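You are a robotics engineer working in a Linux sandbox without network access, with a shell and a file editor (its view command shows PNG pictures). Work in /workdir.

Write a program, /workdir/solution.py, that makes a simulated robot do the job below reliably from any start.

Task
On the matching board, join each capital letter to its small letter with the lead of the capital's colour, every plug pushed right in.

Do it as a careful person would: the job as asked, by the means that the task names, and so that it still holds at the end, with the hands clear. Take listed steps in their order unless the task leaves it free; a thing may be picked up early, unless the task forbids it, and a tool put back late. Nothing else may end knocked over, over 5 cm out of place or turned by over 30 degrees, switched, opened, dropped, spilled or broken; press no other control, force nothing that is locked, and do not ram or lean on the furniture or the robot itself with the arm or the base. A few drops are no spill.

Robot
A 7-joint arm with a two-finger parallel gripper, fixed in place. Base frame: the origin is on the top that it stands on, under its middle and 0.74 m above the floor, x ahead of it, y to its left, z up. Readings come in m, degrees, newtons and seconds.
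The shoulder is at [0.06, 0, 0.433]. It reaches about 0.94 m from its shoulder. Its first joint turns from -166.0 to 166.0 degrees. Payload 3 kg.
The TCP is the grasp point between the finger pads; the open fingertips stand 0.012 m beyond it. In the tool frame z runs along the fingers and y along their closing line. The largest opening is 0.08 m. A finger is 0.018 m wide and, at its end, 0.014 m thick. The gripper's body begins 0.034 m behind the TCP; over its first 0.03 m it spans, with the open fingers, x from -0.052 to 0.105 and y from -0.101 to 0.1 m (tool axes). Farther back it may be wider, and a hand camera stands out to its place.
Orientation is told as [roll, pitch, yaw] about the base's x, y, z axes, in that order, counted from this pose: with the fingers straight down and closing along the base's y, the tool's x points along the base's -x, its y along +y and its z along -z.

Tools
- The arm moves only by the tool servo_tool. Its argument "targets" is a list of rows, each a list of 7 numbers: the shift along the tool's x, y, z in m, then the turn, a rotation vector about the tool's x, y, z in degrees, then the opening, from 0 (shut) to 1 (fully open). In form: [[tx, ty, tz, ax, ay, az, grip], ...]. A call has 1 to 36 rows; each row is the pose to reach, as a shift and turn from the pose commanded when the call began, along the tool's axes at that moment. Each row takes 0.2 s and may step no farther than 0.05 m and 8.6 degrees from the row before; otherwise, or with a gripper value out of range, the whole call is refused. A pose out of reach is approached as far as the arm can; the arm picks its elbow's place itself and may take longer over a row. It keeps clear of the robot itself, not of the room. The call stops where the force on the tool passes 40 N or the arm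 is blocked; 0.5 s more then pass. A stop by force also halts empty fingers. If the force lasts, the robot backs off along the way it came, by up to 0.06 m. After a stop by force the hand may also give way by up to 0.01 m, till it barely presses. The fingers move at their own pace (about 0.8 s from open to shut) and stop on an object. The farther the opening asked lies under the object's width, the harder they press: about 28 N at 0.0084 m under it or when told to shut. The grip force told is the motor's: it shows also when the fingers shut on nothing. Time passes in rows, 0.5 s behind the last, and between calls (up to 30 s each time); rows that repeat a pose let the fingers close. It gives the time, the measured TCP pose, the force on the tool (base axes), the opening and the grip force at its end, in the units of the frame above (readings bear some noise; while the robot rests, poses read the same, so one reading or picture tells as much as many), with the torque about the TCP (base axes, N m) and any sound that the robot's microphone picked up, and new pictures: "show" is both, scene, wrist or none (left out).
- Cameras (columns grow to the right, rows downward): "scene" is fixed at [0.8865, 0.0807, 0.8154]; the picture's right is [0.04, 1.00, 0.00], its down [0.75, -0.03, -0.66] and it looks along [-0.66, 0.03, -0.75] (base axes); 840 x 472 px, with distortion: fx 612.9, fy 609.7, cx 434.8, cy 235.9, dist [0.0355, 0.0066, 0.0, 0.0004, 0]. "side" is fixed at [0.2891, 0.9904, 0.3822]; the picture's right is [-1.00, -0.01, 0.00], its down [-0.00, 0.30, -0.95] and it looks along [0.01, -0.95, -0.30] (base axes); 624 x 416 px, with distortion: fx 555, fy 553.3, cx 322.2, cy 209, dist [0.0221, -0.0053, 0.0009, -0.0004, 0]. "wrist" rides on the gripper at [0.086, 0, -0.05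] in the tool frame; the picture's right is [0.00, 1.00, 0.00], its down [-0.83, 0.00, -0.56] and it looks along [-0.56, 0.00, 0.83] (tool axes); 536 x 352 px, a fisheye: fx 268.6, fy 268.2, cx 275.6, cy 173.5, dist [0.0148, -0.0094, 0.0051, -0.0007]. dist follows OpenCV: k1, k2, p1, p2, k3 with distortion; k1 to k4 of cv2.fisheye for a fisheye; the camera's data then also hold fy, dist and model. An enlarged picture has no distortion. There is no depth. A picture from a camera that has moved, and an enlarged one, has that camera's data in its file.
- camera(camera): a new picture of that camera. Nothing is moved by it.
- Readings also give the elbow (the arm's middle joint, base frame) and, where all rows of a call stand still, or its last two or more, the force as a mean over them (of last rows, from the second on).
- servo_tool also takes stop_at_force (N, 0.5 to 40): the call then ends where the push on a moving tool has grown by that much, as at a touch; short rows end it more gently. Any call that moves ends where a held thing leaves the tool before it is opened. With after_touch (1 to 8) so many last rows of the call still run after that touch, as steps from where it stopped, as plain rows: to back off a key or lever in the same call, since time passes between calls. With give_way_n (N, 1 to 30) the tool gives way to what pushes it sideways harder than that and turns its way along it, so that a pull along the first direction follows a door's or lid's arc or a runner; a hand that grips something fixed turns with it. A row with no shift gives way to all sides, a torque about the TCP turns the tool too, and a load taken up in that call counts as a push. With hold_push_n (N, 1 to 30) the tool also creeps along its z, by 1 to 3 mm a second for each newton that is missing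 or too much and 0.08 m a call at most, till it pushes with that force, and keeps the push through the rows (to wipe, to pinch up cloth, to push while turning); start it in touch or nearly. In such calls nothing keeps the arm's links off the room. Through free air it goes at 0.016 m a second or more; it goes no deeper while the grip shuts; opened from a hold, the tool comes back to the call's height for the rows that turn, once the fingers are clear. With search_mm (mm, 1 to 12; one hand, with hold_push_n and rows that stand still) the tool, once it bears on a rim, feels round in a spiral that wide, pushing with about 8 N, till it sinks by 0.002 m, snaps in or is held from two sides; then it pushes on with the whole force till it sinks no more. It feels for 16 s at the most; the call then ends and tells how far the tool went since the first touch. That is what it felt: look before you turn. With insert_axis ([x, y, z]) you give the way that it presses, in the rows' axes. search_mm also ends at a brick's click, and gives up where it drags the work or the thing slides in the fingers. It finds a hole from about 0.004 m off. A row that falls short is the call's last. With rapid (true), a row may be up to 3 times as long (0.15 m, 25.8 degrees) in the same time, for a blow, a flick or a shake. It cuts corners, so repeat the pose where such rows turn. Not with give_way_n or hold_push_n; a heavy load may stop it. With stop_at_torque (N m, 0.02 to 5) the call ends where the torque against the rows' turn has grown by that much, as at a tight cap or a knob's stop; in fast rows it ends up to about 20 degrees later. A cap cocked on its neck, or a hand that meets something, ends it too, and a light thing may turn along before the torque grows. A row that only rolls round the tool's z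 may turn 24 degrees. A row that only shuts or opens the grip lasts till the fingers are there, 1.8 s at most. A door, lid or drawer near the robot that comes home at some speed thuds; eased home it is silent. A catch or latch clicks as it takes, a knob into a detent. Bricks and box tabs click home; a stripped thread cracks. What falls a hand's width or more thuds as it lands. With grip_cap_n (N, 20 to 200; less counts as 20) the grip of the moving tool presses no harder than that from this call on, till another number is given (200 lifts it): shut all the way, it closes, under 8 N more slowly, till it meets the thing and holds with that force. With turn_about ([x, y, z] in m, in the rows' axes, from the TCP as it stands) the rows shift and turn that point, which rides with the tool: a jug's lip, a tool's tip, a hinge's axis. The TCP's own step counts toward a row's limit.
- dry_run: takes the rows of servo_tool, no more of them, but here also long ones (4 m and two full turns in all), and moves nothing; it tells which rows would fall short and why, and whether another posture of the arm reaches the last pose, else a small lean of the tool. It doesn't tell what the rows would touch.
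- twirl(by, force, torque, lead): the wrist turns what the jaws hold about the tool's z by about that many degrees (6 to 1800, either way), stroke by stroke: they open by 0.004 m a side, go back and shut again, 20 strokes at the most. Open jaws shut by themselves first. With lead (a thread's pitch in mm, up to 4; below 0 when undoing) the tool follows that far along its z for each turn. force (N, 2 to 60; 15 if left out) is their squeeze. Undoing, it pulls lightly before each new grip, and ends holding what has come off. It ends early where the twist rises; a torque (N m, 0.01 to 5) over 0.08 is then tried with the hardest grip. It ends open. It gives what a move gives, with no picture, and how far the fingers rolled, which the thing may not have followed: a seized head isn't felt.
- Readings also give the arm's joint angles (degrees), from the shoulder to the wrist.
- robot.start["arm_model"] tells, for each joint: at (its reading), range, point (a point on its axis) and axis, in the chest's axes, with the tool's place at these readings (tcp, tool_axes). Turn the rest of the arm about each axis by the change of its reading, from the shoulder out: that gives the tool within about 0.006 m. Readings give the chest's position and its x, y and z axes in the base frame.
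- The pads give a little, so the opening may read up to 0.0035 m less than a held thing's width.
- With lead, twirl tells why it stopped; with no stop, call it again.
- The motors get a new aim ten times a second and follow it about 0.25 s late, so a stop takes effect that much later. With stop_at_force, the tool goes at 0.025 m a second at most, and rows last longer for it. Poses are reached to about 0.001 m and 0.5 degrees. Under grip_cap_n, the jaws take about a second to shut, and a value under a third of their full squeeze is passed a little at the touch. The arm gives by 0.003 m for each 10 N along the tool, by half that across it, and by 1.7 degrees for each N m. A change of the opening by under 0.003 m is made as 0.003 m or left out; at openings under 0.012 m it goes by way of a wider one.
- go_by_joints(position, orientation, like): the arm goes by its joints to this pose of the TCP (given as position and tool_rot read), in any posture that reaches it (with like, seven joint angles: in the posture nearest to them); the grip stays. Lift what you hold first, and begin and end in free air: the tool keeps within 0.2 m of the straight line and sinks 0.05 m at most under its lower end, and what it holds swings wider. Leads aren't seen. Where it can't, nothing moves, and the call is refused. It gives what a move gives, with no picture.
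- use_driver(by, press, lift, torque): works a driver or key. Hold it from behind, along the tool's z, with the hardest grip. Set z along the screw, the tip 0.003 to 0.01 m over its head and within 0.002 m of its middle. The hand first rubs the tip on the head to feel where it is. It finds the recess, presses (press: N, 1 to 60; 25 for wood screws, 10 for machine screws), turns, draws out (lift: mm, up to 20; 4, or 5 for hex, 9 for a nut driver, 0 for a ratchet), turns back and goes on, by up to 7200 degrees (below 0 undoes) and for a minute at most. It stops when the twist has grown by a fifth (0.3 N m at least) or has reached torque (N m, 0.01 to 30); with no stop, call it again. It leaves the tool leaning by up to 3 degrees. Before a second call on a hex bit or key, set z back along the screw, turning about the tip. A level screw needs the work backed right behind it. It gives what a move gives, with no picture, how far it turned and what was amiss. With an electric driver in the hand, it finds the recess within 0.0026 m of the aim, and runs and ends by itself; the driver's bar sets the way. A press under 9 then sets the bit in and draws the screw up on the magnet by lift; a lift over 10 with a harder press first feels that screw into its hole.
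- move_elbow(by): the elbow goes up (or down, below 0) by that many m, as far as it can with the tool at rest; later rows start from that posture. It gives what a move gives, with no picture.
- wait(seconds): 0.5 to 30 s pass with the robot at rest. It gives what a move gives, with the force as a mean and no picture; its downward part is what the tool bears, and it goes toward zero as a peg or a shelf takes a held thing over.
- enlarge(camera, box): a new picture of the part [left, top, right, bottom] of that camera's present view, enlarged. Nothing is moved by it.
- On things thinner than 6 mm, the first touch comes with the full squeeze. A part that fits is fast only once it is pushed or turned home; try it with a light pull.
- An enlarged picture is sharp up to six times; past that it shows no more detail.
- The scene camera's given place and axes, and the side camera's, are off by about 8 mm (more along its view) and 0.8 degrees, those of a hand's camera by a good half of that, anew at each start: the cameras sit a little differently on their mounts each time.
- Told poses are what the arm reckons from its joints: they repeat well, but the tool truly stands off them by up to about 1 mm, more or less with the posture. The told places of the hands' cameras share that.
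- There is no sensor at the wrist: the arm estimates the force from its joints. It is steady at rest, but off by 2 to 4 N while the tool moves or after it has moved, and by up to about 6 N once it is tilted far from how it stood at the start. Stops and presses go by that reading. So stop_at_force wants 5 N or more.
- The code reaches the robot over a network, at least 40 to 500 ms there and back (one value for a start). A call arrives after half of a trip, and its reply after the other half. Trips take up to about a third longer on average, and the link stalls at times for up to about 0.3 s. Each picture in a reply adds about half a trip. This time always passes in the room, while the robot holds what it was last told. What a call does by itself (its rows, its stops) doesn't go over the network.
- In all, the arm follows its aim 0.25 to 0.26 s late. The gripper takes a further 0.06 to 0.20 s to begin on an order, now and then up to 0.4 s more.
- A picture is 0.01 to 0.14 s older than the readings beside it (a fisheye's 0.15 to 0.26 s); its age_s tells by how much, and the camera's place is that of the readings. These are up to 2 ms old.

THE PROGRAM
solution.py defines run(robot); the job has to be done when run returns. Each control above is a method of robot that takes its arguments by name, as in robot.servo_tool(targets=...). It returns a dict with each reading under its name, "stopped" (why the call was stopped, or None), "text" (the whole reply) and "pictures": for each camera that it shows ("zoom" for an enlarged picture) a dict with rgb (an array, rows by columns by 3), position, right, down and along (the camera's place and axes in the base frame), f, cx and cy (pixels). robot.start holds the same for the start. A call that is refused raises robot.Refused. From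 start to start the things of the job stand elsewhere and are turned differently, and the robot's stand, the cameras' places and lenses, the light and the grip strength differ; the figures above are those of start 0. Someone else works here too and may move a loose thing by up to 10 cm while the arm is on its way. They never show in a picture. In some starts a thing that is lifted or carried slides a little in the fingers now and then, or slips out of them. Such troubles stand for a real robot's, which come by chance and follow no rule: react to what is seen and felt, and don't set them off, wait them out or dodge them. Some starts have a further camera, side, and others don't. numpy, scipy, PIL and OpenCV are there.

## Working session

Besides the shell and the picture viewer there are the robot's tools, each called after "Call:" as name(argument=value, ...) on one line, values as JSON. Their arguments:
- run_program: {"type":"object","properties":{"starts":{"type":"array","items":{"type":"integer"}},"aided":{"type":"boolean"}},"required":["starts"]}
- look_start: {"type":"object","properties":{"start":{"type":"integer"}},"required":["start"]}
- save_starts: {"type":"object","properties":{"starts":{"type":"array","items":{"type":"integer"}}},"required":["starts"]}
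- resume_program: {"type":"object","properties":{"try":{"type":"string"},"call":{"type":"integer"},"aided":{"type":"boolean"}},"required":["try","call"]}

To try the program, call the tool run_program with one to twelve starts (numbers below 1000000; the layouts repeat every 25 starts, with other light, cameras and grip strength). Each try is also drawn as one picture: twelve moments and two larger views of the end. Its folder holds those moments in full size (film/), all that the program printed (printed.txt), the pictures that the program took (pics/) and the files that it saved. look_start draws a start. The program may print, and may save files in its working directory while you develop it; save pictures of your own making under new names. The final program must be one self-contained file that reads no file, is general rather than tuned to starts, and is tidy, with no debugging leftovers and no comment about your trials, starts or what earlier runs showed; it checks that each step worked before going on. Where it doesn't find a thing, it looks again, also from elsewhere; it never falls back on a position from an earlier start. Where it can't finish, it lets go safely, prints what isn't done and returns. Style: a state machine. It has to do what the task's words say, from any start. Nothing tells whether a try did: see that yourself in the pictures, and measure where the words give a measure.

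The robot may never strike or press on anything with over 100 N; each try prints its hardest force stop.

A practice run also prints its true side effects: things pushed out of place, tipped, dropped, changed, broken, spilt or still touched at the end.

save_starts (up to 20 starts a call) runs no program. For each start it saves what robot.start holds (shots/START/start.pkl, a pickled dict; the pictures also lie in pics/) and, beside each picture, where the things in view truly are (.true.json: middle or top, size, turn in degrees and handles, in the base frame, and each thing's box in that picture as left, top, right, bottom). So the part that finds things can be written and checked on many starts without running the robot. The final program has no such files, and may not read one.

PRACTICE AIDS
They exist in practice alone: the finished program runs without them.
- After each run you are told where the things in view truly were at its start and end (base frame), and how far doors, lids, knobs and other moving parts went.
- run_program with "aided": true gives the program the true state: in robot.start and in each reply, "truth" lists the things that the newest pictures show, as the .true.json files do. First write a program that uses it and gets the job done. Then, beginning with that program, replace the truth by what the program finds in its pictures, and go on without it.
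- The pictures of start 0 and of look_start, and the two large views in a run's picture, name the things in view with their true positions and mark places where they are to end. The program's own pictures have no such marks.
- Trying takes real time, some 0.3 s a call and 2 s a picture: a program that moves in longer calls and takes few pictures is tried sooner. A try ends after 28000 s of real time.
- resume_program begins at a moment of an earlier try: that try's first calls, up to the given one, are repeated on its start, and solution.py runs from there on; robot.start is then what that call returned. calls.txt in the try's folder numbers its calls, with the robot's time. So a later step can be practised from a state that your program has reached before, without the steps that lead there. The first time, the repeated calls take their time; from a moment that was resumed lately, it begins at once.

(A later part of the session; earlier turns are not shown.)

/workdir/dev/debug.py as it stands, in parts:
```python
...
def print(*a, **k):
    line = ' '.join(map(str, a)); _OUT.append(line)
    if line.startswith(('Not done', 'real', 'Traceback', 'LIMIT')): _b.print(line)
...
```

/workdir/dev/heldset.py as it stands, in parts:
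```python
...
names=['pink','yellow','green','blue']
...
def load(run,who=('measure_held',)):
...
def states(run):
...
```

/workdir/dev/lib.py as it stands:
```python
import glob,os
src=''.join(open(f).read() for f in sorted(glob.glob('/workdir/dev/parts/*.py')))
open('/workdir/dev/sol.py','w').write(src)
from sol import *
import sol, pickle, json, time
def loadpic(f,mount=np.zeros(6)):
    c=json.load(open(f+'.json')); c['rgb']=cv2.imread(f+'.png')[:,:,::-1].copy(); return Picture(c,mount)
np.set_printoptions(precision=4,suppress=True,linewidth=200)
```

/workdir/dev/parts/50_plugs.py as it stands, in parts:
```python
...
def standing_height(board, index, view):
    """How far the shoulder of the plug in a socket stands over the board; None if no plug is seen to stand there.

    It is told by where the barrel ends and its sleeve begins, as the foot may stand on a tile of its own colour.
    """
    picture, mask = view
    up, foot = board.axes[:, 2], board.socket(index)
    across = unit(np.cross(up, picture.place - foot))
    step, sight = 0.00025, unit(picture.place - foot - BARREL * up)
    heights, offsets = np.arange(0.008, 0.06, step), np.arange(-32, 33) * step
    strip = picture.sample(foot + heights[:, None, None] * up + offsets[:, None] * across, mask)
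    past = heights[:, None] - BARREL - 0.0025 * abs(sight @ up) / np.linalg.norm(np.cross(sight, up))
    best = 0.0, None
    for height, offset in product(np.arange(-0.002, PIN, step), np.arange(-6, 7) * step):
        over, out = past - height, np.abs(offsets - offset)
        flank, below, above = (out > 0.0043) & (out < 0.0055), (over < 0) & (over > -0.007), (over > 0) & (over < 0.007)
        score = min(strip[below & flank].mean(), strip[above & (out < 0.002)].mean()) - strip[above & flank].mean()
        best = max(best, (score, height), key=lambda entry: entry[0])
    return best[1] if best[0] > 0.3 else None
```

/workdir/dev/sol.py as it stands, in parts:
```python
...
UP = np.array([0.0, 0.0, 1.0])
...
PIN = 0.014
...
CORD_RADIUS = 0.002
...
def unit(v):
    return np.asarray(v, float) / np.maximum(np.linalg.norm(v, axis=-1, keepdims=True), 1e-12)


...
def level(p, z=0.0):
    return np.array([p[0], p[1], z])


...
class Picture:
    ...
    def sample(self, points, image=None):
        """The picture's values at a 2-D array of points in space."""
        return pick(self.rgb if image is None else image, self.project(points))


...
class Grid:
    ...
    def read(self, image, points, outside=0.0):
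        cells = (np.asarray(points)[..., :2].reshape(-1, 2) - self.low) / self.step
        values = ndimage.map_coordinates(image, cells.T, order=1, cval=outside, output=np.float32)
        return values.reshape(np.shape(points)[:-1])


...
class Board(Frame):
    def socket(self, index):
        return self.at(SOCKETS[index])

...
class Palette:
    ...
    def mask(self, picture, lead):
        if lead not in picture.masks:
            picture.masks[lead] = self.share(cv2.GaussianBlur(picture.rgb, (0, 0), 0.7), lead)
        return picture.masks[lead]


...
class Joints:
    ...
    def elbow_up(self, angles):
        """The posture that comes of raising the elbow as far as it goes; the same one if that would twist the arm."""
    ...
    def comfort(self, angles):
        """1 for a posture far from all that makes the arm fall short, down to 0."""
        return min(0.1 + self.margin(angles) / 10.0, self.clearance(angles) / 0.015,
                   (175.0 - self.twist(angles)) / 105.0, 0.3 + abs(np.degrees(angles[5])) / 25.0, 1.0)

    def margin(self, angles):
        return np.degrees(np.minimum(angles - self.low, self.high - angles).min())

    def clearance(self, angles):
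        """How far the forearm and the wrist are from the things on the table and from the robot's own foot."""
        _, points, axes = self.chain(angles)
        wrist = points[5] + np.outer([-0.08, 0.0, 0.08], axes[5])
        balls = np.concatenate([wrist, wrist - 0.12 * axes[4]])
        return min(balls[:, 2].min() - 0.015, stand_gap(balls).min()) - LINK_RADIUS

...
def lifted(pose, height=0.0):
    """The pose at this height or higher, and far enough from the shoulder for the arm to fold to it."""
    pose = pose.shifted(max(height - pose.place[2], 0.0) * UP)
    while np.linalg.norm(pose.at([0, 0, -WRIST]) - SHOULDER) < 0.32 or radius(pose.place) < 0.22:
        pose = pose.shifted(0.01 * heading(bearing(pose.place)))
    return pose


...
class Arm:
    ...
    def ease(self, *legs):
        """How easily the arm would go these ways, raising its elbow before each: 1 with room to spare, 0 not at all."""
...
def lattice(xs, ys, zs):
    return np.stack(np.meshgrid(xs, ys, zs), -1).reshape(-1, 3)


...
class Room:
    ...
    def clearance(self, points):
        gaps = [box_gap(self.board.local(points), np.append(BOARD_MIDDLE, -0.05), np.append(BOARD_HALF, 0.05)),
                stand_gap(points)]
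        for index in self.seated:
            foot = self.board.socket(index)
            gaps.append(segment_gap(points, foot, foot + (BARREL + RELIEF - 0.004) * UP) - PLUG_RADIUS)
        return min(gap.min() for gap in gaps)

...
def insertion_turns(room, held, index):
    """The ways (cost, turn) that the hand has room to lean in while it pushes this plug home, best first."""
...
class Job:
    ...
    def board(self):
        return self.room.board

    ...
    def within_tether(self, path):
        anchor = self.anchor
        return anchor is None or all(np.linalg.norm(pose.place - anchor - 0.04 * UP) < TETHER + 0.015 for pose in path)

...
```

```bash
cd /workdir/dev; cat heldset.py | head -60; cat > t30.py <<'E'
import pickle,sys,numpy as np
for run in sys.argv[1:]:
    L=pickle.load(open('/workdir/runs/%s/log.pkl'%run,'rb')) if False else None
    sys.path.insert(0,'..')
    L=pickle.load(open('/workdir/runs/%s/log.pkl'%run,'rb'))
    print('==',run); last=None; lastn=0
    for e in L:
        T=e.get('truth')
        if not T: continue
        for t in T:
            if 'board' in t['name']:
                p=np.array(t.get('centre',t.get('top'))); a=t.get('turn')
                if last is None or np.linalg.norm(p-last[0])>0.0025 or abs(a-last[1])>1:
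                    print('  #%d..%d'%(lastn,e['n']),e.get('state'),e.get('lead'),e.get('socket'),p,a); last=(p,a)
                lastn=e['n']
E
python3 t30.py 022_start25 022_start27 022_start28 022_start29 022_start31 022_start35 021_start1 021_start9 021_start0 021_start6
```

```text
from lib import *
import glob,os
names=['pink','yellow','green','blue']
def hand_of(pic):
    A=Rotation.from_matrix(np.column_stack([pic['right'],pic['down'],pic['along']])).as_matrix()@EYE.axes.T
    return Frame(np.array(pic['position'])-A@EYE.place,A)
def unplain(o):
    if isinstance(o,tuple) and len(o)==3 and isinstance(o[0],str) and o[0]=='obj':
        x=object.__new__(getattr(sol,o[1])); x.__dict__.update(unplain(o[2])); return x
    if isinstance(o,Counter): return o
    if isinstance(o,dict): return {k:unplain(v) for k,v in o.items()}
    if isinstance(o,list): return [unplain(v) for v in o]
    return o
def load(run,who=('measure_held',)):
    L=pickle.load(open('/workdir/runs/%s/log.pkl'%run,'rb'))
    fs=sorted(glob.glob('/workdir/runs/%s/pics/*_zoom.png'%run),key=lambda f:int(os.path.basename(f).split('_')[0]))
    fs=iter(fs); out=[]; job=None
    for e in L:
        if e['who']=='state': job=e['job']
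        if 'pic' not in e: continue
        f=next(fs)
        if who is None or e['who'] in who:
            e=dict(e,file=f,job=unplain(pickle.loads(job)),hand=hand_of(e['pic']))
            e['picture']=Picture(dict(e['pic'],rgb=cv2.imread(f)[:,:,::-1].copy()),e['mount']); out.append(e)
    return out
def true_plug(e,p):
    T=[t for t in e['truth'] or [] if t['name']==names[e['lead']]+' plug']
    return min(T,key=lambda t:np.linalg.norm(p.at(0.012)-t['centre'])) if T else None
def uncl(d):
    if not d: return None
    c = object.__new__(Clutter); low, step, shape = d['grid']
    c.grid = Grid(low, low + (np.array(shape) - 0.5) * step, step)
    c.leads = [np.unpackbits(m)[:shape[0] * shape[1]].reshape(shape).astype(bool) for m in d['leads']]; c.plugs = unplain(d['plugs'])
    return c
class FakeRobot:
    def __init__(s,start): s.start=start
def states(run):
    L=pickle.load(open('/workdir/runs/%s/log.pkl'%run,'rb'))
    start=next(e['start'] for e in L if e['who']=='start')
    for k,e in enumerate(L):
        if e['who']!='state': continue
        j=Job(FakeRobot(start)); j.__dict__.update(unplain(pickle.loads(e['job'])))
        j.arm.mount,j.arm.bias,j.arm.opening=e['arm']; j.arm.angles=e['angles']; j.arm.pose=Frame(*e['pose'])
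        j.clutter,j.nearby=uncl(e['clutter']),uncl(e['nearby'])
        if j.nearby: j.plugs=[p for p in j.nearby.plugs if p.lead==j.lead]
        yield e,j,L[k+1:]
== 022_start25
  #0..4 study None None [0.332 0.162 0.02 ] NoneTraceback (most recent call last):
  File "/workdir/dev/t30.py", line 13, in <module>
    if last is None or np.linalg.norm(p-last[0])>0.0025 or abs(a-last[1])>1:
                                                               ~^~~~~~~~
TypeError: unsupported operand type(s) for -: 'NoneType' and 'NoneType'
```

```bash
cd /workdir/runs; awk '/^#262 /,/^#328 /' 022_start25/trace.txt | cut -c1-170; awk '/^#473 /,/^#900 /' 022_start25/trace.txt | cut -c1-170;  awk '/^#445 /,/^#520 /' 022_start28/trace.txt | cut -c1-170; awk '/^#589 /,/^#920 /' 022_start28/trace.txt | cut -c1-170; awk '/^#116 /,/^#200 /' 022_start31/trace.txt | cut -c1-170; tail -4 022_start31/trace.txt
```

```text
#262 t476 seek yellow>b
     near (y [ 0.43  -0.042  0.005] az-30 dip0) +1
#267 t483 grasp 
     grasp cost 4.4 yaw -210 lean -15 open 0.023 -> (y [ 0.43  -0.042  0.005] az-30 dip-0) [ -35   31   20  147  -20   20 -146]
     held True a-2.6 grip[-5.1  0.4 10.2] tilt 77.7 true 90 gap 0.011
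#283 t512 carry 
#283 t512 relay 
     #289 STOP 8: dF as much as was aske [0.4979, -0.0701, 0.0169] F [1.1, -1.3, 1.3]
#289 t528 let_go 
#290 t529 back_off 
     under g<b
#295 t539 seek yellow>b
     near (y [ 0.453 -0.044  0.004] az-26 dip-0) +1
#300 t547 grasp 
     grasp cost 4.4 yaw -206 lean -15 open 0.023 -> (y [ 0.453 -0.044  0.005] az-27 dip-0) [ -31   32   19  143  -17   22 -151]
     held True a11.7 grip[-9.1 -0.2  4.3] tilt 63.3 true 90 gap 0.011
#316 t576 carry 
#316 t576 relay 
     #322 STOP 8: dF as much as was aske [0.4978, -0.0702, 0.0218] F [0.3, -1.8, 2.7]
#322 t593 let_go 
#323 t594 back_off 
     under b<g
#328 t604 seek pink>a
#473 t870 seek yellow>b
     near (y [ 0.425 -0.023  0.005] az-28 dip-0) +0
#477 t877 grasp 
     grasp cost 4.4 yaw -208 lean -15 open 0.023 -> (y [ 0.424 -0.023  0.005] az-28 dip-1) [ -18   29   11  148    0   18 -160]
     held True a-3.0 grip[-9.1  0.7 12.6] tilt 78.0 true 90 gap 0.0106
#493 t905 carry 
#493 t905 relay 
     #500 STOP 10: dF as much as was ask [0.4185, -0.111, 0.0148] F [0.4, 0.0, 0.7]
#500 t927 let_go 
#501 t928 back_off 
#506 t938 seek yellow>b
     near (y [ 0.409 -0.047  0.005] az-56 dip-0) +0
LIMIT
real 1612 seated [0, 1, 2, 3, 4, 5, 6] {('press', 0): 5, ('seek', 7): 4}
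#445 t830 seek green>c
     near (g [0.432 0.093 0.009] az-48 dip13) +0
#450 t838 grasp 
     grasp cost 4.7 yaw -228 lean -30 open 0.023 -> (g [0.432 0.092 0.009] az-48 dip12) [ -22   34   25  142   19   28 -148]
     held True a-10.9 grip[-10.2   0.2  10.5] tilt 70.8 true 80 gap 0.0109
#466 t866 carry 
#466 t866 relay 
#473 t891 let_go 
#474 t892 back_off 
#480 t908 seek green>c
     near (g [0.373 0.412 0.009] az74 dip17) +0
#485 t916 grasp 
     grasp cost 4.2 yaw -106 lean 0 open 0.023 -> (g [0.373 0.411 0.01 ] az74 dip16) [  34   39   14  127  -33   17 -178]
     held True a16.6 grip[-6.9  0.2  0.3] tilt 73.5 true 74 gap 0.0109
#503 t949 carry 
     turn 0 [  17   30   -4  138   13   77 -179]
#506 t959 align 
     held True a14.4 grip[-6.8  0.2  0.4] tilt 11.2 true 11 gap 0.0109
#508 t959 relay 
#514 t984 let_go 
#515 t986 back_off 
#520 t995 seek blue>d
#589 t1112 seek green>c
     near (g [0.235 0.399 0.006] az50 dip0) +0
#593 t1119 grasp 
     grasp cost 4.5 yaw -130 lean -15 open 0.023 -> (g [0.235 0.399 0.006] az50 dip0) [  38   36   23  134  -23   29 -150]
     held True a-12.6 grip[-6.4  0.1  9.4] tilt 87.5 true 90 gap 0.0109
#612 t1152 carry 
#612 t1152 relay 
     #617 STOP 7: the arm was blocked (arm near the robot's body); the [0.0945, 0.3745, 0.0503] F [0.9, -0.4, 2.5]
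#617 t1170 let_go 
#618 t1172 back_off 
     #619 SHORT can: row 11 (row 11: the arm would meet [124.7, 29.7, -28.4, 149.8, 24.8, 15.1, 118.4] [0.0947, 0.3746, 0.093] F [0.8, -0.4, -0.3]
     #620 SHORT can: row 1 (row 1: the arm would meet th[125.4, 29.0, -29.3, 150.1, 24.3, 15.6, 118.8] [0.0948, 0.3746, 0.0969] F [1.0, -0.1, 0.5]
     #621 JUMP [0.2037, 0.3946, 0.35] F [-1.4, 0.2, 1.2]
#624 t1183 seek green>c
     near (g [0.142 0.309 0.016] az156 dip39) +0
LIMIT
real 2246 seated [0, 1, 2, 3, 5, 6, 7] {('seek', 0): 2, ('seek', 1): 2, ('seek', 5): 2, ('seek', 4): 4, ('press', 6): 2}
#116 t226 seek yellow>B
     near (y [ 0.419 -0.491  0.004] az-88 dip6) (y [ 0.462 -0.492  0.004] az-86 dip8) +2
#121 t235 grasp 
     grasp cost 7.8 yaw -260 lean 0 open 0.014 CORD -> (y [ 0.413 -0.397  0.002] az-80 dip0) [ -58   39    7  126  -16   16 -136]
#132 t261 relay 
     drawn [-0.23  0.08  0.04]
#143 t299 let_go 
#144 t300 back_off 
#149 t310 seek yellow>B
     near (y [ 0.315 -0.426  0.001] az61 dip2) +2
#154 t318 grasp 
     grasp cost 7.1 yaw -121 lean 0 open 0.014 CORD -> (y [ 0.291 -0.468  0.002] az59 dip0) [-54  38  -7 127  18  15  44]
#164 t341 relay 
     drawn [-0.13 -0.2   0.04]
#174 t374 let_go 
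#175 t376 back_off 
#180 t385 seek yellow>B
     near +0
     near (y [ 0.225 -0.537  0.005] az-100 dip3) (y [ 0.141 -0.515  0.015] az-148 dip34) +1
#189 t400 grasp 
     grasp cost 0.0 yaw 32 lean 20 open 0.023 -> None [-79  40   0 121 -57  22 -58]
#195 t412 back_off 
#200 t422 seek green>C
#245 t514 seek yellow>B
     near (y [ 0.225 -0.538  0.003] az-98 dip8) (y [ 0.142 -0.516  0.004] az-150 dip8) +0
LIMIT
real 871 seated [0, 2, 3] {('seek', 1): 4}
```

```bash
cd /workdir/dev; python3 - <<'E'
import pickle
L=pickle.load(open('/workdir/runs/022_start28/log.pkl','rb'))
for e in L:
    if e.get('truth'):
        for t in e['truth']: print(t)
        break
E
cat > t30.py <<'E'
import pickle,sys,numpy as np
for run in sys.argv[1:]:
    L=pickle.load(open('/workdir/runs/%s/log.pkl'%run,'rb'))
    print('==',run); last=None; lastn=0
    for e in L:
        T=e.get('truth')
        if not T: continue
        for t in T:
            if 'board' in t['name']:
                p=np.array(t.get('centre',t.get('top'))); a=t.get('yaw') or 0
                if last is None or np.linalg.norm(p-last[0])>0.0025 or abs(a-last[1])>1:
                    print('  #%d..%d'%(lastn,e['n']),e.get('state'),e.get('lead'),e.get('socket'),p,a); last=(p,a)
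                lastn=e['n']
E
python3 t30.py 022_start25 022_start27 022_start28 022_start29 022_start31 022_start35 021_start1 021_start9 021_start0 021_start6
```

```text
{'name': 'pink lead', 'centre': [0.172, 0.017, 0.003], 'corners': [[0.213, -0.065, 0.006], [0.166, 0.096, 0.002], [0.142, 0.088, 0.003], [0.175, -0.078, 0.006]], 'top_z': 0.006}
{'name': 'pink plug', 'centre': [0.219, -0.088, 0.006], 'size': [0.012, 0.012, 0.052], 'yaw': 14.0, 'tilt': 90, 'foot_top_z': [-0.001, 0.013]}
{'name': 'pink plug', 'centre': [0.181, -0.101, 0.006], 'size': [0.012, 0.012, 0.052], 'yaw': 14.0, 'tilt': 90, 'foot_top_z': [-0.001, 0.013]}
{'name': 'yellow lead', 'centre': [0.253, -0.098, 0.007], 'corners': [[0.307, -0.172, 0.006], [0.239, -0.025, 0.003], [0.208, -0.041, 0.012], [0.271, -0.188, 0.006]], 'top_z': 0.015}
{'name': 'yellow plug', 'centre': [0.317, -0.194, 0.006], 'size': [0.012, 0.012, 0.052], 'yaw': 23.0, 'tilt': 90, 'foot_top_z': [-0.002, 0.014]}
{'name': 'yellow plug', 'centre': [0.28, -0.21, 0.006], 'size': [0.012, 0.012, 0.052], 'yaw': 23.0, 'tilt': 90, 'foot_top_z': [-0.002, 0.014]}
{'name': 'green lead', 'centre': [0.348, -0.088, 0.004], 'corners': [[0.415, -0.152, 0.006], [0.321, -0.018, 0.002], [0.291, -0.04, 0.002], [0.381, -0.173, 0.005]], 'top_z': 0.006}
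{'name': 'green plug', 'centre': [0.428, -0.172, 0.006], 'size': [0.012, 0.012, 0.052], 'yaw': 32.0, 'tilt': 90, 'foot_top_z': [-0.003, 0.014]}
{'name': 'green plug', 'centre': [0.393, -0.194, 0.007], 'size': [0.012, 0.012, 0.052], 'yaw': 30.0, 'tilt': 93, 'foot_top_z': [-0.003, 0.016]}
{'name': 'blue lead', 'centre': [0.347, 0.44, 0.004], 'corners': [[0.419, 0.427, 0.002], [0.276, 0.498, 0.005], [0.257, 0.462, 0.006], [0.403, 0.393, 0.002]], 'top_z': 0.006}
{'name': 'blue plug', 'centre': [0.235, 0.473, 0.006], 'size': [0.012, 0.012, 0.052], 'yaw': -118.0, 'tilt': 90, 'foot_top_z': [-0.003, 0.014]}
{'name': 'blue plug', 'centre': [0.255, 0.509, 0.007], 'size': [0.012, 0.012, 0.052], 'yaw': -120.0, 'tilt': 93, 'foot_top_z': [-0.003, 0.016]}
== 022_start25
  #0..4 study None None [0.332 0.162 0.02 ] 98.0
== 022_start27
  #0..4 study None None [0.295 0.149 0.021] 85.0
== 022_start28
  #0..5 study None None [0.247 0.219 0.021] 78.0
  #121..144 overlook 0 0 [0.266 0.19  0.02 ] 91.0
  #344..354 release 1 7 [0.269 0.19  0.02 ] 90.0
== 022_start29
  #0..5 study None None [0.294 0.223 0.02 ] 90.0
== 022_start31
  #0..5 study None None [ 0.296 -0.204  0.02 ] 92.0
== 022_start35
  #0..5 study None None [ 0.292 -0.212  0.021] 86.0
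  #134..140 align 0 0 [ 0.298 -0.215  0.02 ] 88.0
== 021_start1
  #0..4 study None None [0.288 0.193 0.02 ] 89.0
== 021_start9
  #0..5 study None None [ 0.284 -0.25   0.02 ] 80.0
== 021_start0
  #0..5 study None None [0.332 0.162 0.02 ] 98.0
== 021_start6
  #0..5 study None None [ 0.296 -0.204  0.02 ] 92.0
```

```bash
cd /workdir/dev; cat pics.py; cat t26.py; awk '/^#109 /,/^#175 /' ../runs/022_start28/trace.txt | cut -c1-170; python3 t26.py 022_start28 2 3 4 5
```

```text
# pics.py cols height run:from-to[:who,who] ...
from heldset import *
import sys
cols,h=int(sys.argv[1]),int(sys.argv[2]); ims=[]; cache={}
for a in sys.argv[3:]:
    run,rng,*who=a.split(':'); lo,hi=map(int,(rng.split('-')*2)[:2])
    L=cache.get(run) or cache.setdefault(run,pickle.load(open('/workdir/runs/%s/log.pkl'%run,'rb')))
    fs=sorted(glob.glob('/workdir/runs/%s/pics/*_zoom.png'%run),key=lambda f:int(os.path.basename(f).split('_')[0]))
    P=[e for e in L if 'pic' in e]
    for e,f in zip(P,fs[-len(P):]):
        if lo<=e['n']<=hi and (not who or e['who'] in who[0].split(',')):
            im=cv2.imread(f); im=cv2.resize(im,(h,h),interpolation=cv2.INTER_AREA)
            cv2.putText(im,'%s #%d %s'%(run.split('start')[1],e['n'],e['who']),(3,13),0,0.45,(0,0,255),1); ims.append(im)
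while len(ims)%cols: ims.append(ims[0]*0)
cv2.imwrite('/workdir/v/a.jpg',np.vstack([np.hstack(ims[k:k+cols]) for k in range(0,len(ims),cols)]),[1,88])
from heldset import *
import sys,subprocess
# overview mosaics (both halves rectified to the table) at each look_over
run=sys.argv[1]; E=load(run,('look_over','overlook')); ims=[]
g=Grid((-0.12,-0.75),(0.66,0.72),0.0022); P=g.points(0.005); last=None
for e in E:
    pic=e['picture']; im=pic.sample(P); ok=pic.shows(P)
    if last is None or e['n']>last+1: ims.append(np.zeros_like(im)); tag=str(e['n'])
    ims[-1][ok]=im[ok]; last=e['n']
    cv2.putText(ims[-1],tag,(4,14),0,0.5,(255,0,0),1)
sel=[int(a) for a in sys.argv[2:]] or range(len(ims))
ims=[ims[k] for k in sel if k<len(ims)]
while len(ims)%3: ims.append(ims[0]*0)
cv2.imwrite('../v/a.jpg',np.vstack([np.hstack(ims[k:k+3]) for k in range(0,len(ims),3)])[:,:,::-1].astype(np.uint8),[1,88])
#109 t205 seek pink>A
     near (p [ 0.18  -0.098  0.005] az-76 dip3) (p [ 0.218 -0.085  0.005] az-76 dip1) +1
#114 t214 grasp 
     grasp cost 7.3 yaw -52 lean 35 open 0.032 -> (p [ 0.218 -0.085  0.005] az-76 dip0) [-20  26  -9 156  31  35  -8]
#128 t237 relay 
     drawn [ 0.1  -0.28  0.04]
     #138 STOP 10: dF as much as was ask [0.1428, -0.3064, 0.0152] F [0.1, 0.4, 3.0]
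#138 t270 let_go 
#139 t271 back_off 
     under p<y
#145 t284 seek yellow>B
     near (y [ 0.12  -0.311  0.006] az-42 dip-7) (y [ 0.175 -0.277  0.009] az-36 dip3) +2
#150 t293 grasp 
     grasp cost 5.2 yaw -204 lean 35 open 0.027 -> (y [ 0.174 -0.277  0.009] az-36 dip2) [-54  27 -17 159 132  44   4]
     held True a38.5 grip[-10.3   0.4  -1.9] tilt 86.6 true 88 gap 0.0112
#165 t320 carry 
#165 t320 relay 
     drawn [0.3  0.05 0.04]
#169 t338 let_go 
#170 t340 back_off 
     under y<p
#175 t353 seek pink>A
```

View /workdir/v/a.jpg

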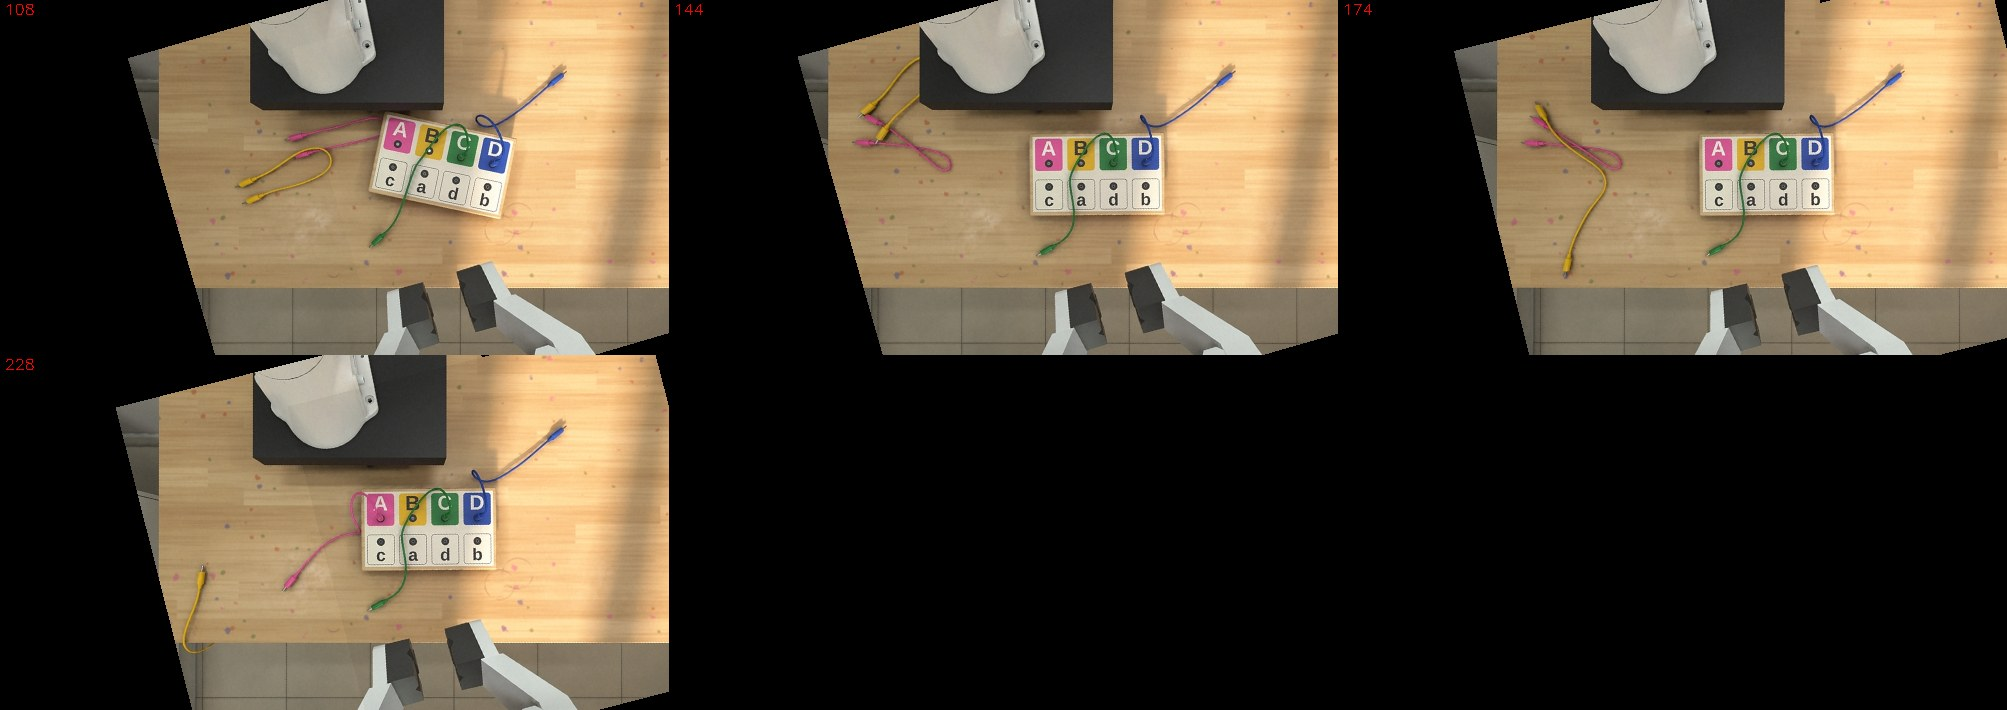

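```bash
cd /workdir/dev; python3 t26.py 022_start25 3 4 5 6 9 10; cp ../v/a.jpg ../v/b.jpg;  python3 t26.py 022_start28 7 9 10 11 12 13; python3 -c "
import cv2,numpy as np
a=cv2.imread('../v/b.jpg');b=cv2.imread('../v/a.jpg');cv2.imwrite('../v/a.jpg',np.vstack([a,b]))"
```

```text
(no output)
```

View /workdir/v/a.jpg

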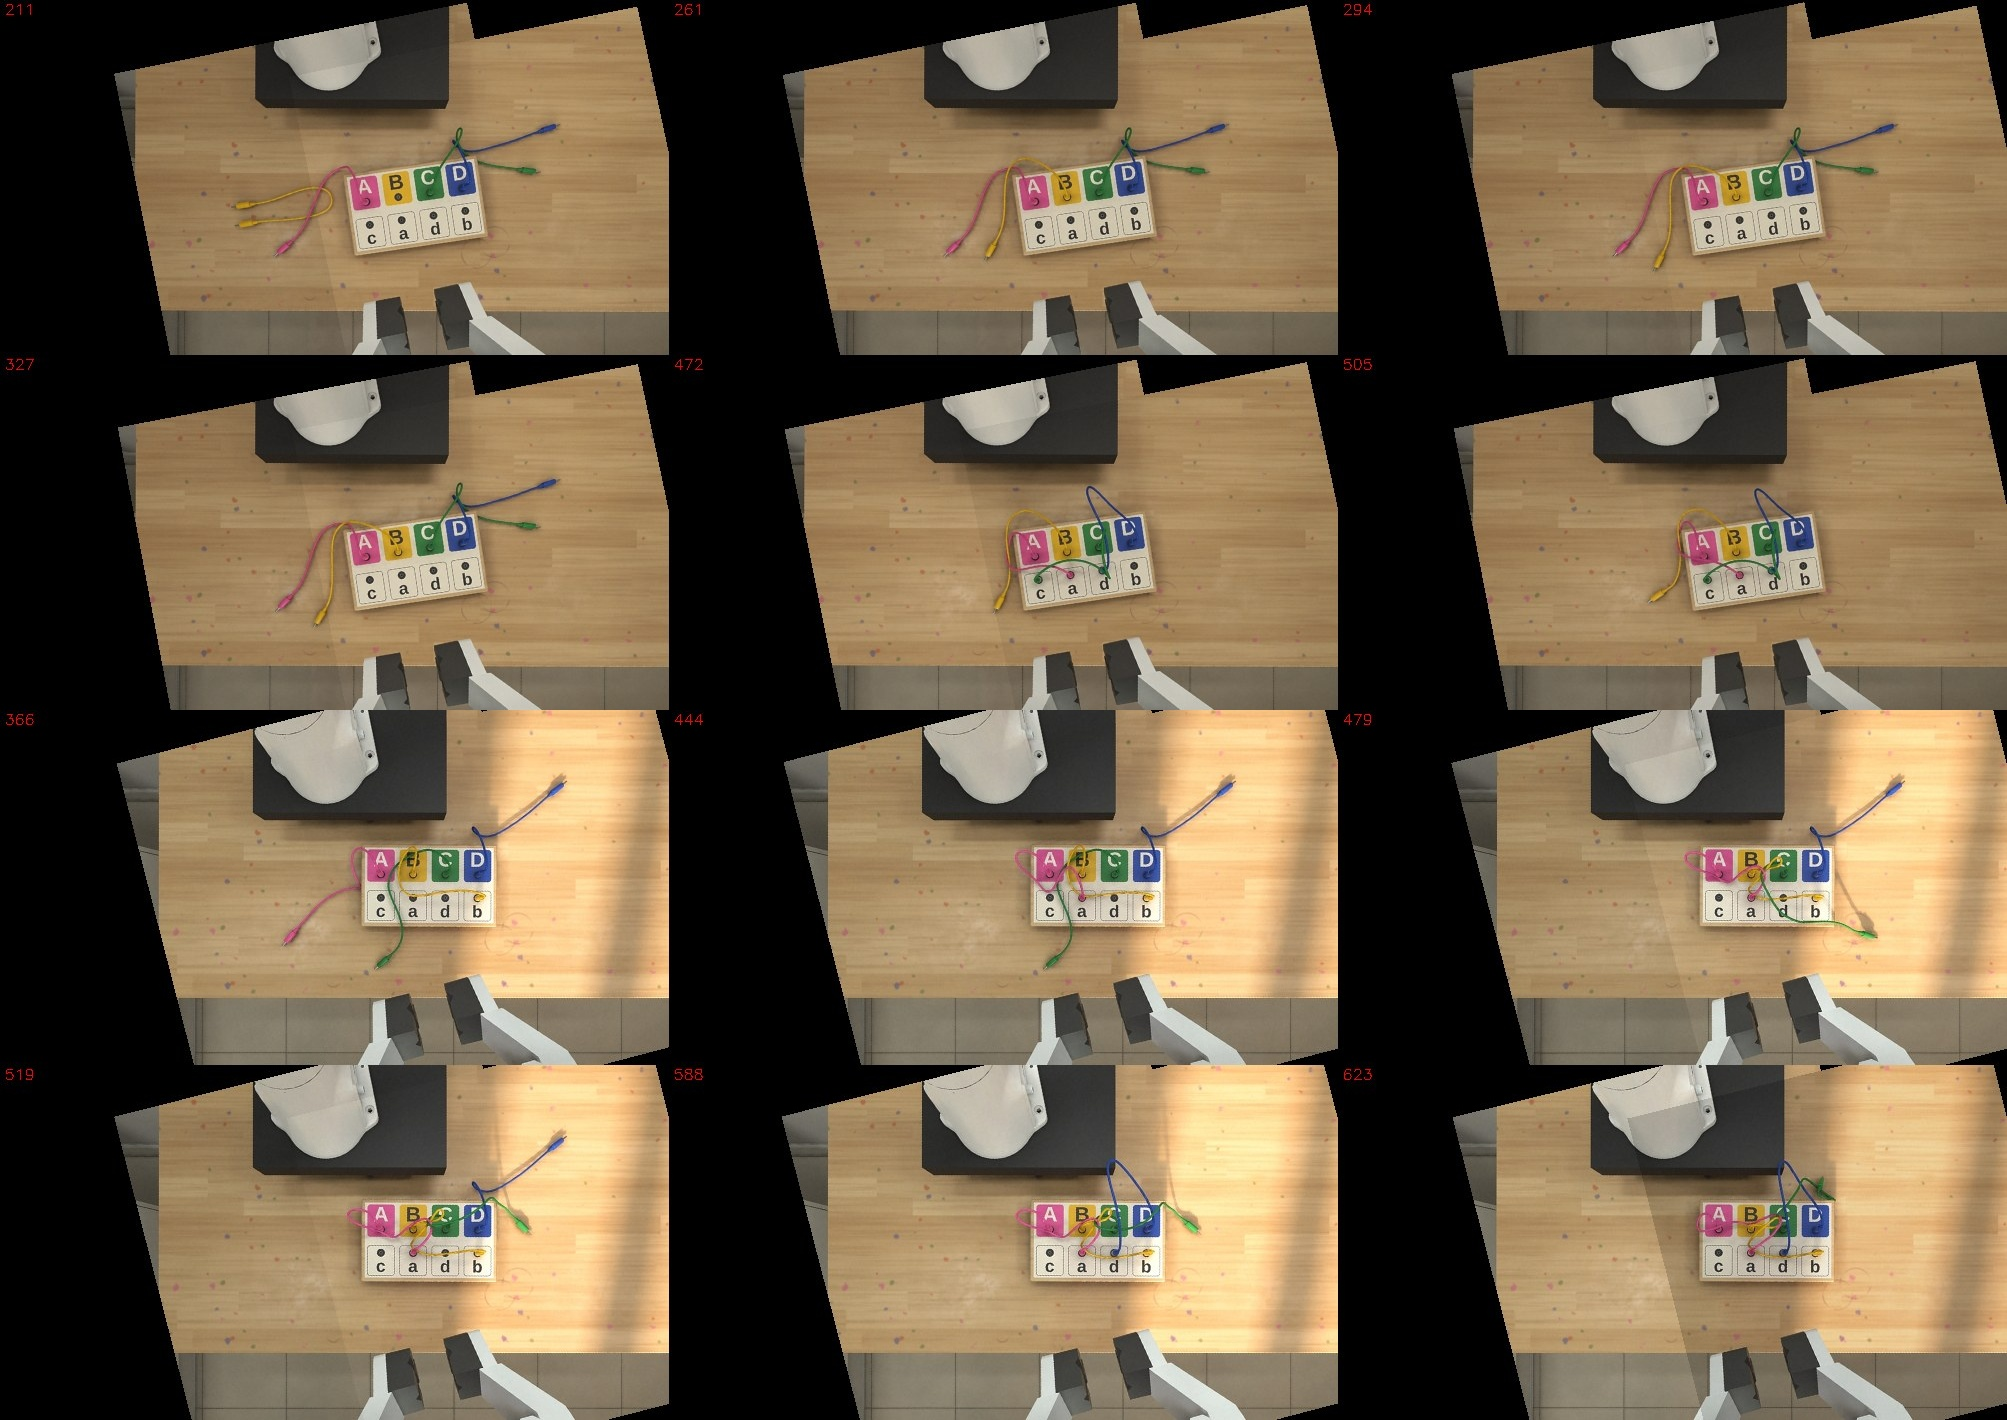

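```bash
cd /workdir/dev; cat lib.py; cat > t31.py <<'E'
from heldset import *
for run,n in (('022_start28',387),('022_start35',437)):
    for e,j,rest in states(run):
        if e['n']==n and e['state']=='carry':
            a=j.arm; J=a.joints
            print(run,np.degrees(a.angles).round(),a.pose.place,'comfort',J.comfort(a.angles),'margin',J.margin(a.angles),'clear',J.clearance(a.angles),'anchor',j.anchor, np.linalg.norm(a.pose.place-j.anchor-0.04*UP))
            print(np.degrees(J.elbow_up(a.angles)).round())
            print(insertion_turns(j.room,j.held,j.socket))
            toward = unit(level(a.pose.place - j.anchor))
            b=lifted(replace(a.pose, place=level(j.anchor + 0.17 * toward, 0.2)))
            print(b.place, a.ease([b]), j.within_tether([b]), a.ease([lifted(a.pose,0.13)]),lifted(a.pose,0.13).place)
E
python3 t31.py; python3 pics.py 4 400 022_start31:60-68:height_of 022_start25:173-197:height_of
```

```text
import glob,os
src=''.join(open(f).read() for f in sorted(glob.glob('/workdir/dev/parts/*.py')))
open('/workdir/dev/sol.py','w').write(src)
from sol import *
import sol, pickle, json, time
def loadpic(f,mount=np.zeros(6)):
    c=json.load(open(f+'.json')); c['rgb']=cv2.imread(f+'.png')[:,:,::-1].copy(); return Picture(c,mount)
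np.set_printoptions(precision=4,suppress=True,linewidth=200)
022_start28 [ -23.   39.   14.  155. -140.   66.    3.] [ 0.3706 -0.1051  0.0403] comfort 1.0 margin 18.69999999999998 clear 0.06893814331893566 anchor [0.2465 0.0914 0.0402] 0.2358609972558549
[  -5.   38.    1.  154. -137.   59.   10.]
[(0.0, 0), (0.1, -5), (0.1, 5), (0.2, -10), (0.2, 10), (0.4, -20), (0.4, 20), (0.6, -30), (0.6, 30), (0.9, -45), (0.9, 45)]
[ 0.465  -0.0764  0.2   ] 1.0 False 1.0 [ 0.4369 -0.1276  0.13  ]
022_start35 [-20.  40.  14. 155. 131.  51. -23.] [0.3408 0.0999 0.0401] comfort 1.0 margin 18.599999999999987 clear 0.06971406367609703 anchor [ 0.2789 -0.1145  0.04  ] 0.2266483813055908
[  7.  38.  -4. 157. 134.  62. -12.]
[(0.0, 0), (0.1, -5), (0.1, 5), (0.2, -10), (0.2, 10), (0.4, -20), (0.4, 20), (0.6, -30), (0.6, 30)]
[0.4539 0.0723 0.2   ] 1.0 False 1.0 [0.4256 0.13   0.13  ]
```

View /workdir/v/a.jpg

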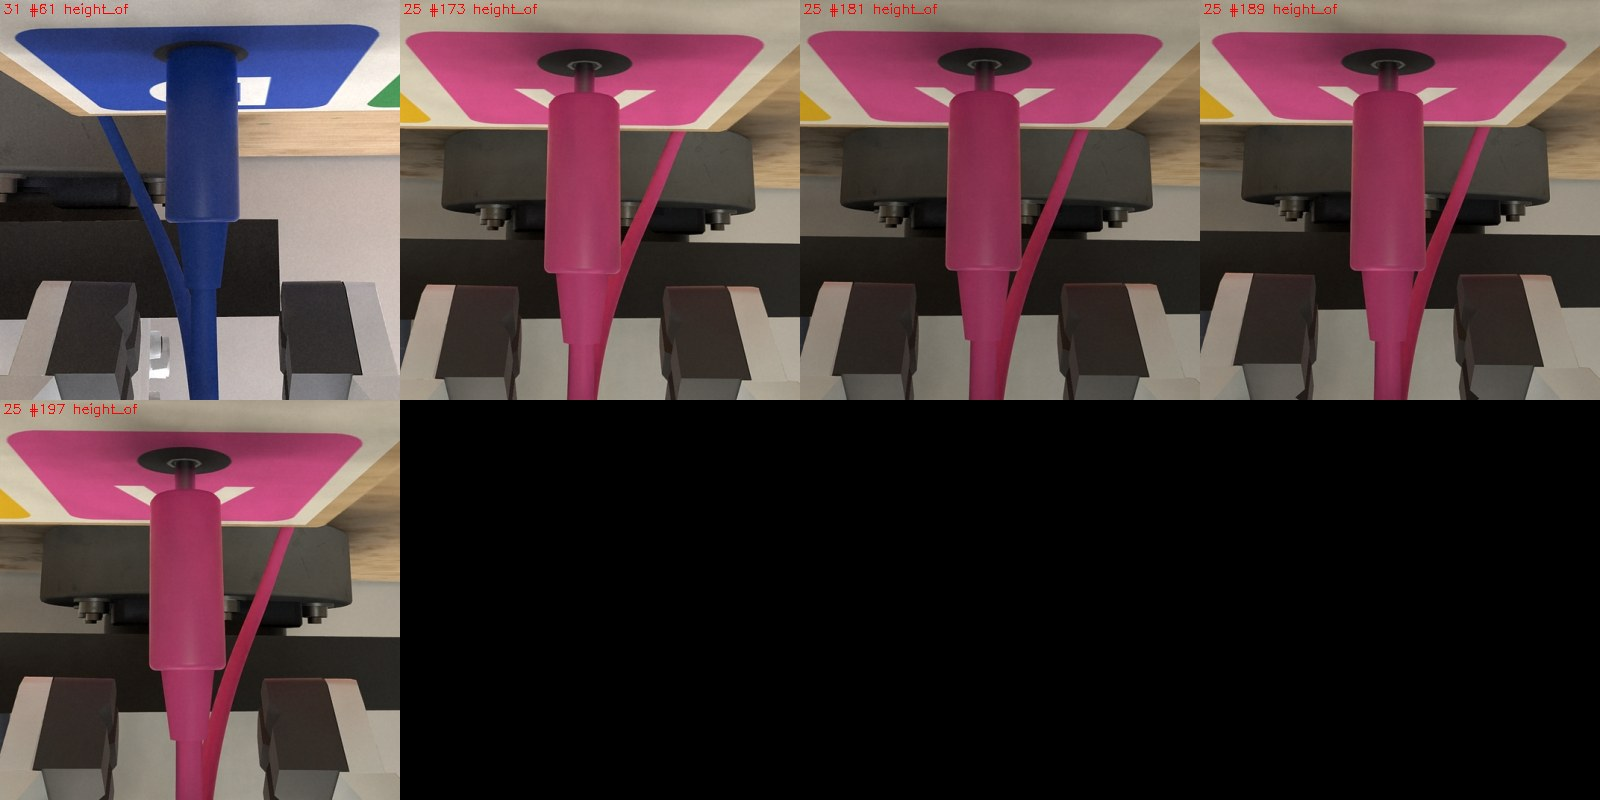

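```bash
cd /workdir/dev; cat t23.py; python3 - <<'E'
import re
p='parts/50_plugs.py'; s=open(p).read()
a=s.index("    best = 0.0, None\n    for height, offset in product(np.arange(-0.002, PIN")
s=s[:a]+'''    best = 0.0, None
    for height, offset in product(np.arange(-0.002, PIN, step), np.arange(-6, 7) * step):
        over, out = past - height, offsets - offset
        below, above = (over < 0) & (over > -0.007), (over > 0) & (over < 0.007)
        sides = [(side * out > 0.0043) & (side * out < 0.0055) for side in (-1, 1)]
        filled = min(strip[part].mean() for part in (below & sides[0], below & sides[1], above & (np.abs(out) < 0.002)))
        best = max(best, (filled - min(strip[above & side].mean() for side in sides), height), key=lambda entry: entry[0])
    return best[1] if best[0] > 0.3 else None


def cord_under(board, index, picture, masks):
    """Whether a cord shows in the gap under a plug that stands out of its socket."""
    points = board.socket(index) + lattice(*[np.arange(-0.004, 0.0041, 0.0005)] * 2, CORD_RADIUS)[None]
    return max(picture.sample(points, mask).mean() for mask in masks) > 0.2
'''
open(p,'w').write(s)
E
cat > t23.py <<'E'
from heldset import *
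import sys
for run in sys.argv[1:]:
    out=[]
    for e in load(run,('height_of',)):
        j=e['job']; pal=j['palette']; pic=e['picture']; b=Board(*e['board']); i=e['socket']
        h=standing_height(b,i,(pic,pal.mask(pic,e['lead'])))
        T=[t for t in e['truth'] or [] if t['name']==names[e['lead']]+' plug']
        t=min(T,key=lambda t:np.linalg.norm(b.socket(i)-t['centre']))['centre'][2] if T else np.nan
        pts=b.socket(i) + lattice(*[np.arange(-0.004, 0.0041, 0.0005)] * 2, CORD_RADIUS)[None]
        c=max(pic.sample(pts,pal.mask(pic,l)).mean() for l in range(4) if l!=e['lead'])
        out.append('%s:%s/%.0f%s'%('ABCDcadb'[i],h if h is None else '%.1f'%(h*1000),t*1000-52,'(c%.2f)'%c if c>0.03 else ''))
    print(run,*out)
E
python3 t23.py 021_start{0,1,6,9} 022_start{25,27,28,29,31,35}
```

```text
from heldset import *
import sys
for run in sys.argv[1:]:
    out=[]
    for e in load(run,('height_of',)):
        j=e['job']; pic=e['picture']; b=Board(*e['board']); t0=time.time()
        h=standing_height(b,e['socket'],(pic,j['palette'].mask(pic,e['lead'])))
        T=[t for t in e['truth'] or [] if t['name']==names[e['lead']]+' plug' and np.linalg.norm(t['centre']-b.socket(e['socket']))<0.03]
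        out.append('%s/%s'%(h if h is None else round(h*1000,1), T and round(T[0]['centre'][2]*1000-52)))
    print(run,*out, '%.2fs'%(time.time()-t0))
021_start0
021_start1 D:-0.2/0 C:0.0/0 A:-0.5/0 B:-0.8/0 b:-0.8/0 c:-0.2/0 a:-0.2/0 d:4.8/5(c0.67) d:4.2/5(c0.49) d:0.0/0(c0.10)
021_start6 D:-0.2/0 C:-0.5/0 A:-0.2/0 B:-0.5/0 b:-0.2/0
021_start9 D:-0.2/0 C:0.0/0 A:-0.2/0 B:-0.5/0 b:-0.2/0 c:0.0/0 a:-0.2/0 d:-0.5/0
022_start25 D:0.0/0 C:-0.5/0 A:7.0/7 A:7.0/7 A:7.0/7 A:7.0/7 A:7.0/7 B:-0.5/0 a:-0.2/0 c:-0.5/0 d:-0.2/0
022_start27 D:-0.2/0 C:-0.8/1 B:0.0/2
022_start28 D:-0.2/0 C:-0.5/1 A:-0.2/0 B:5.2/5 B:0.0/0 b:8.2/8 b:1.0/0 a:4.0/4(c0.37) a:3.5/4(c0.26) d:3.3/4(c0.49) d:5.0/6(c0.99) d:-0.5/0(c0.17)
022_start29 D:-0.2/0 C:-0.2/0 A:0.0/0 B:-0.5/0 a:0.0/0 b:-0.2/0 c:-0.2/0(c0.09) d:3.0/3(c0.25) d:5.5/6(c0.06) d:5.2/6(c0.32)
022_start31 D:-0.2/0 A:-0.2/0 C:-0.8/0
022_start35 D:-0.5/1 C:-0.5/1 A:-0.2/0 B:0.0/0 b:4.5/5 b:-0.2/0 a:-0.5/0 c:-0.5/0 d:-0.8/0
```

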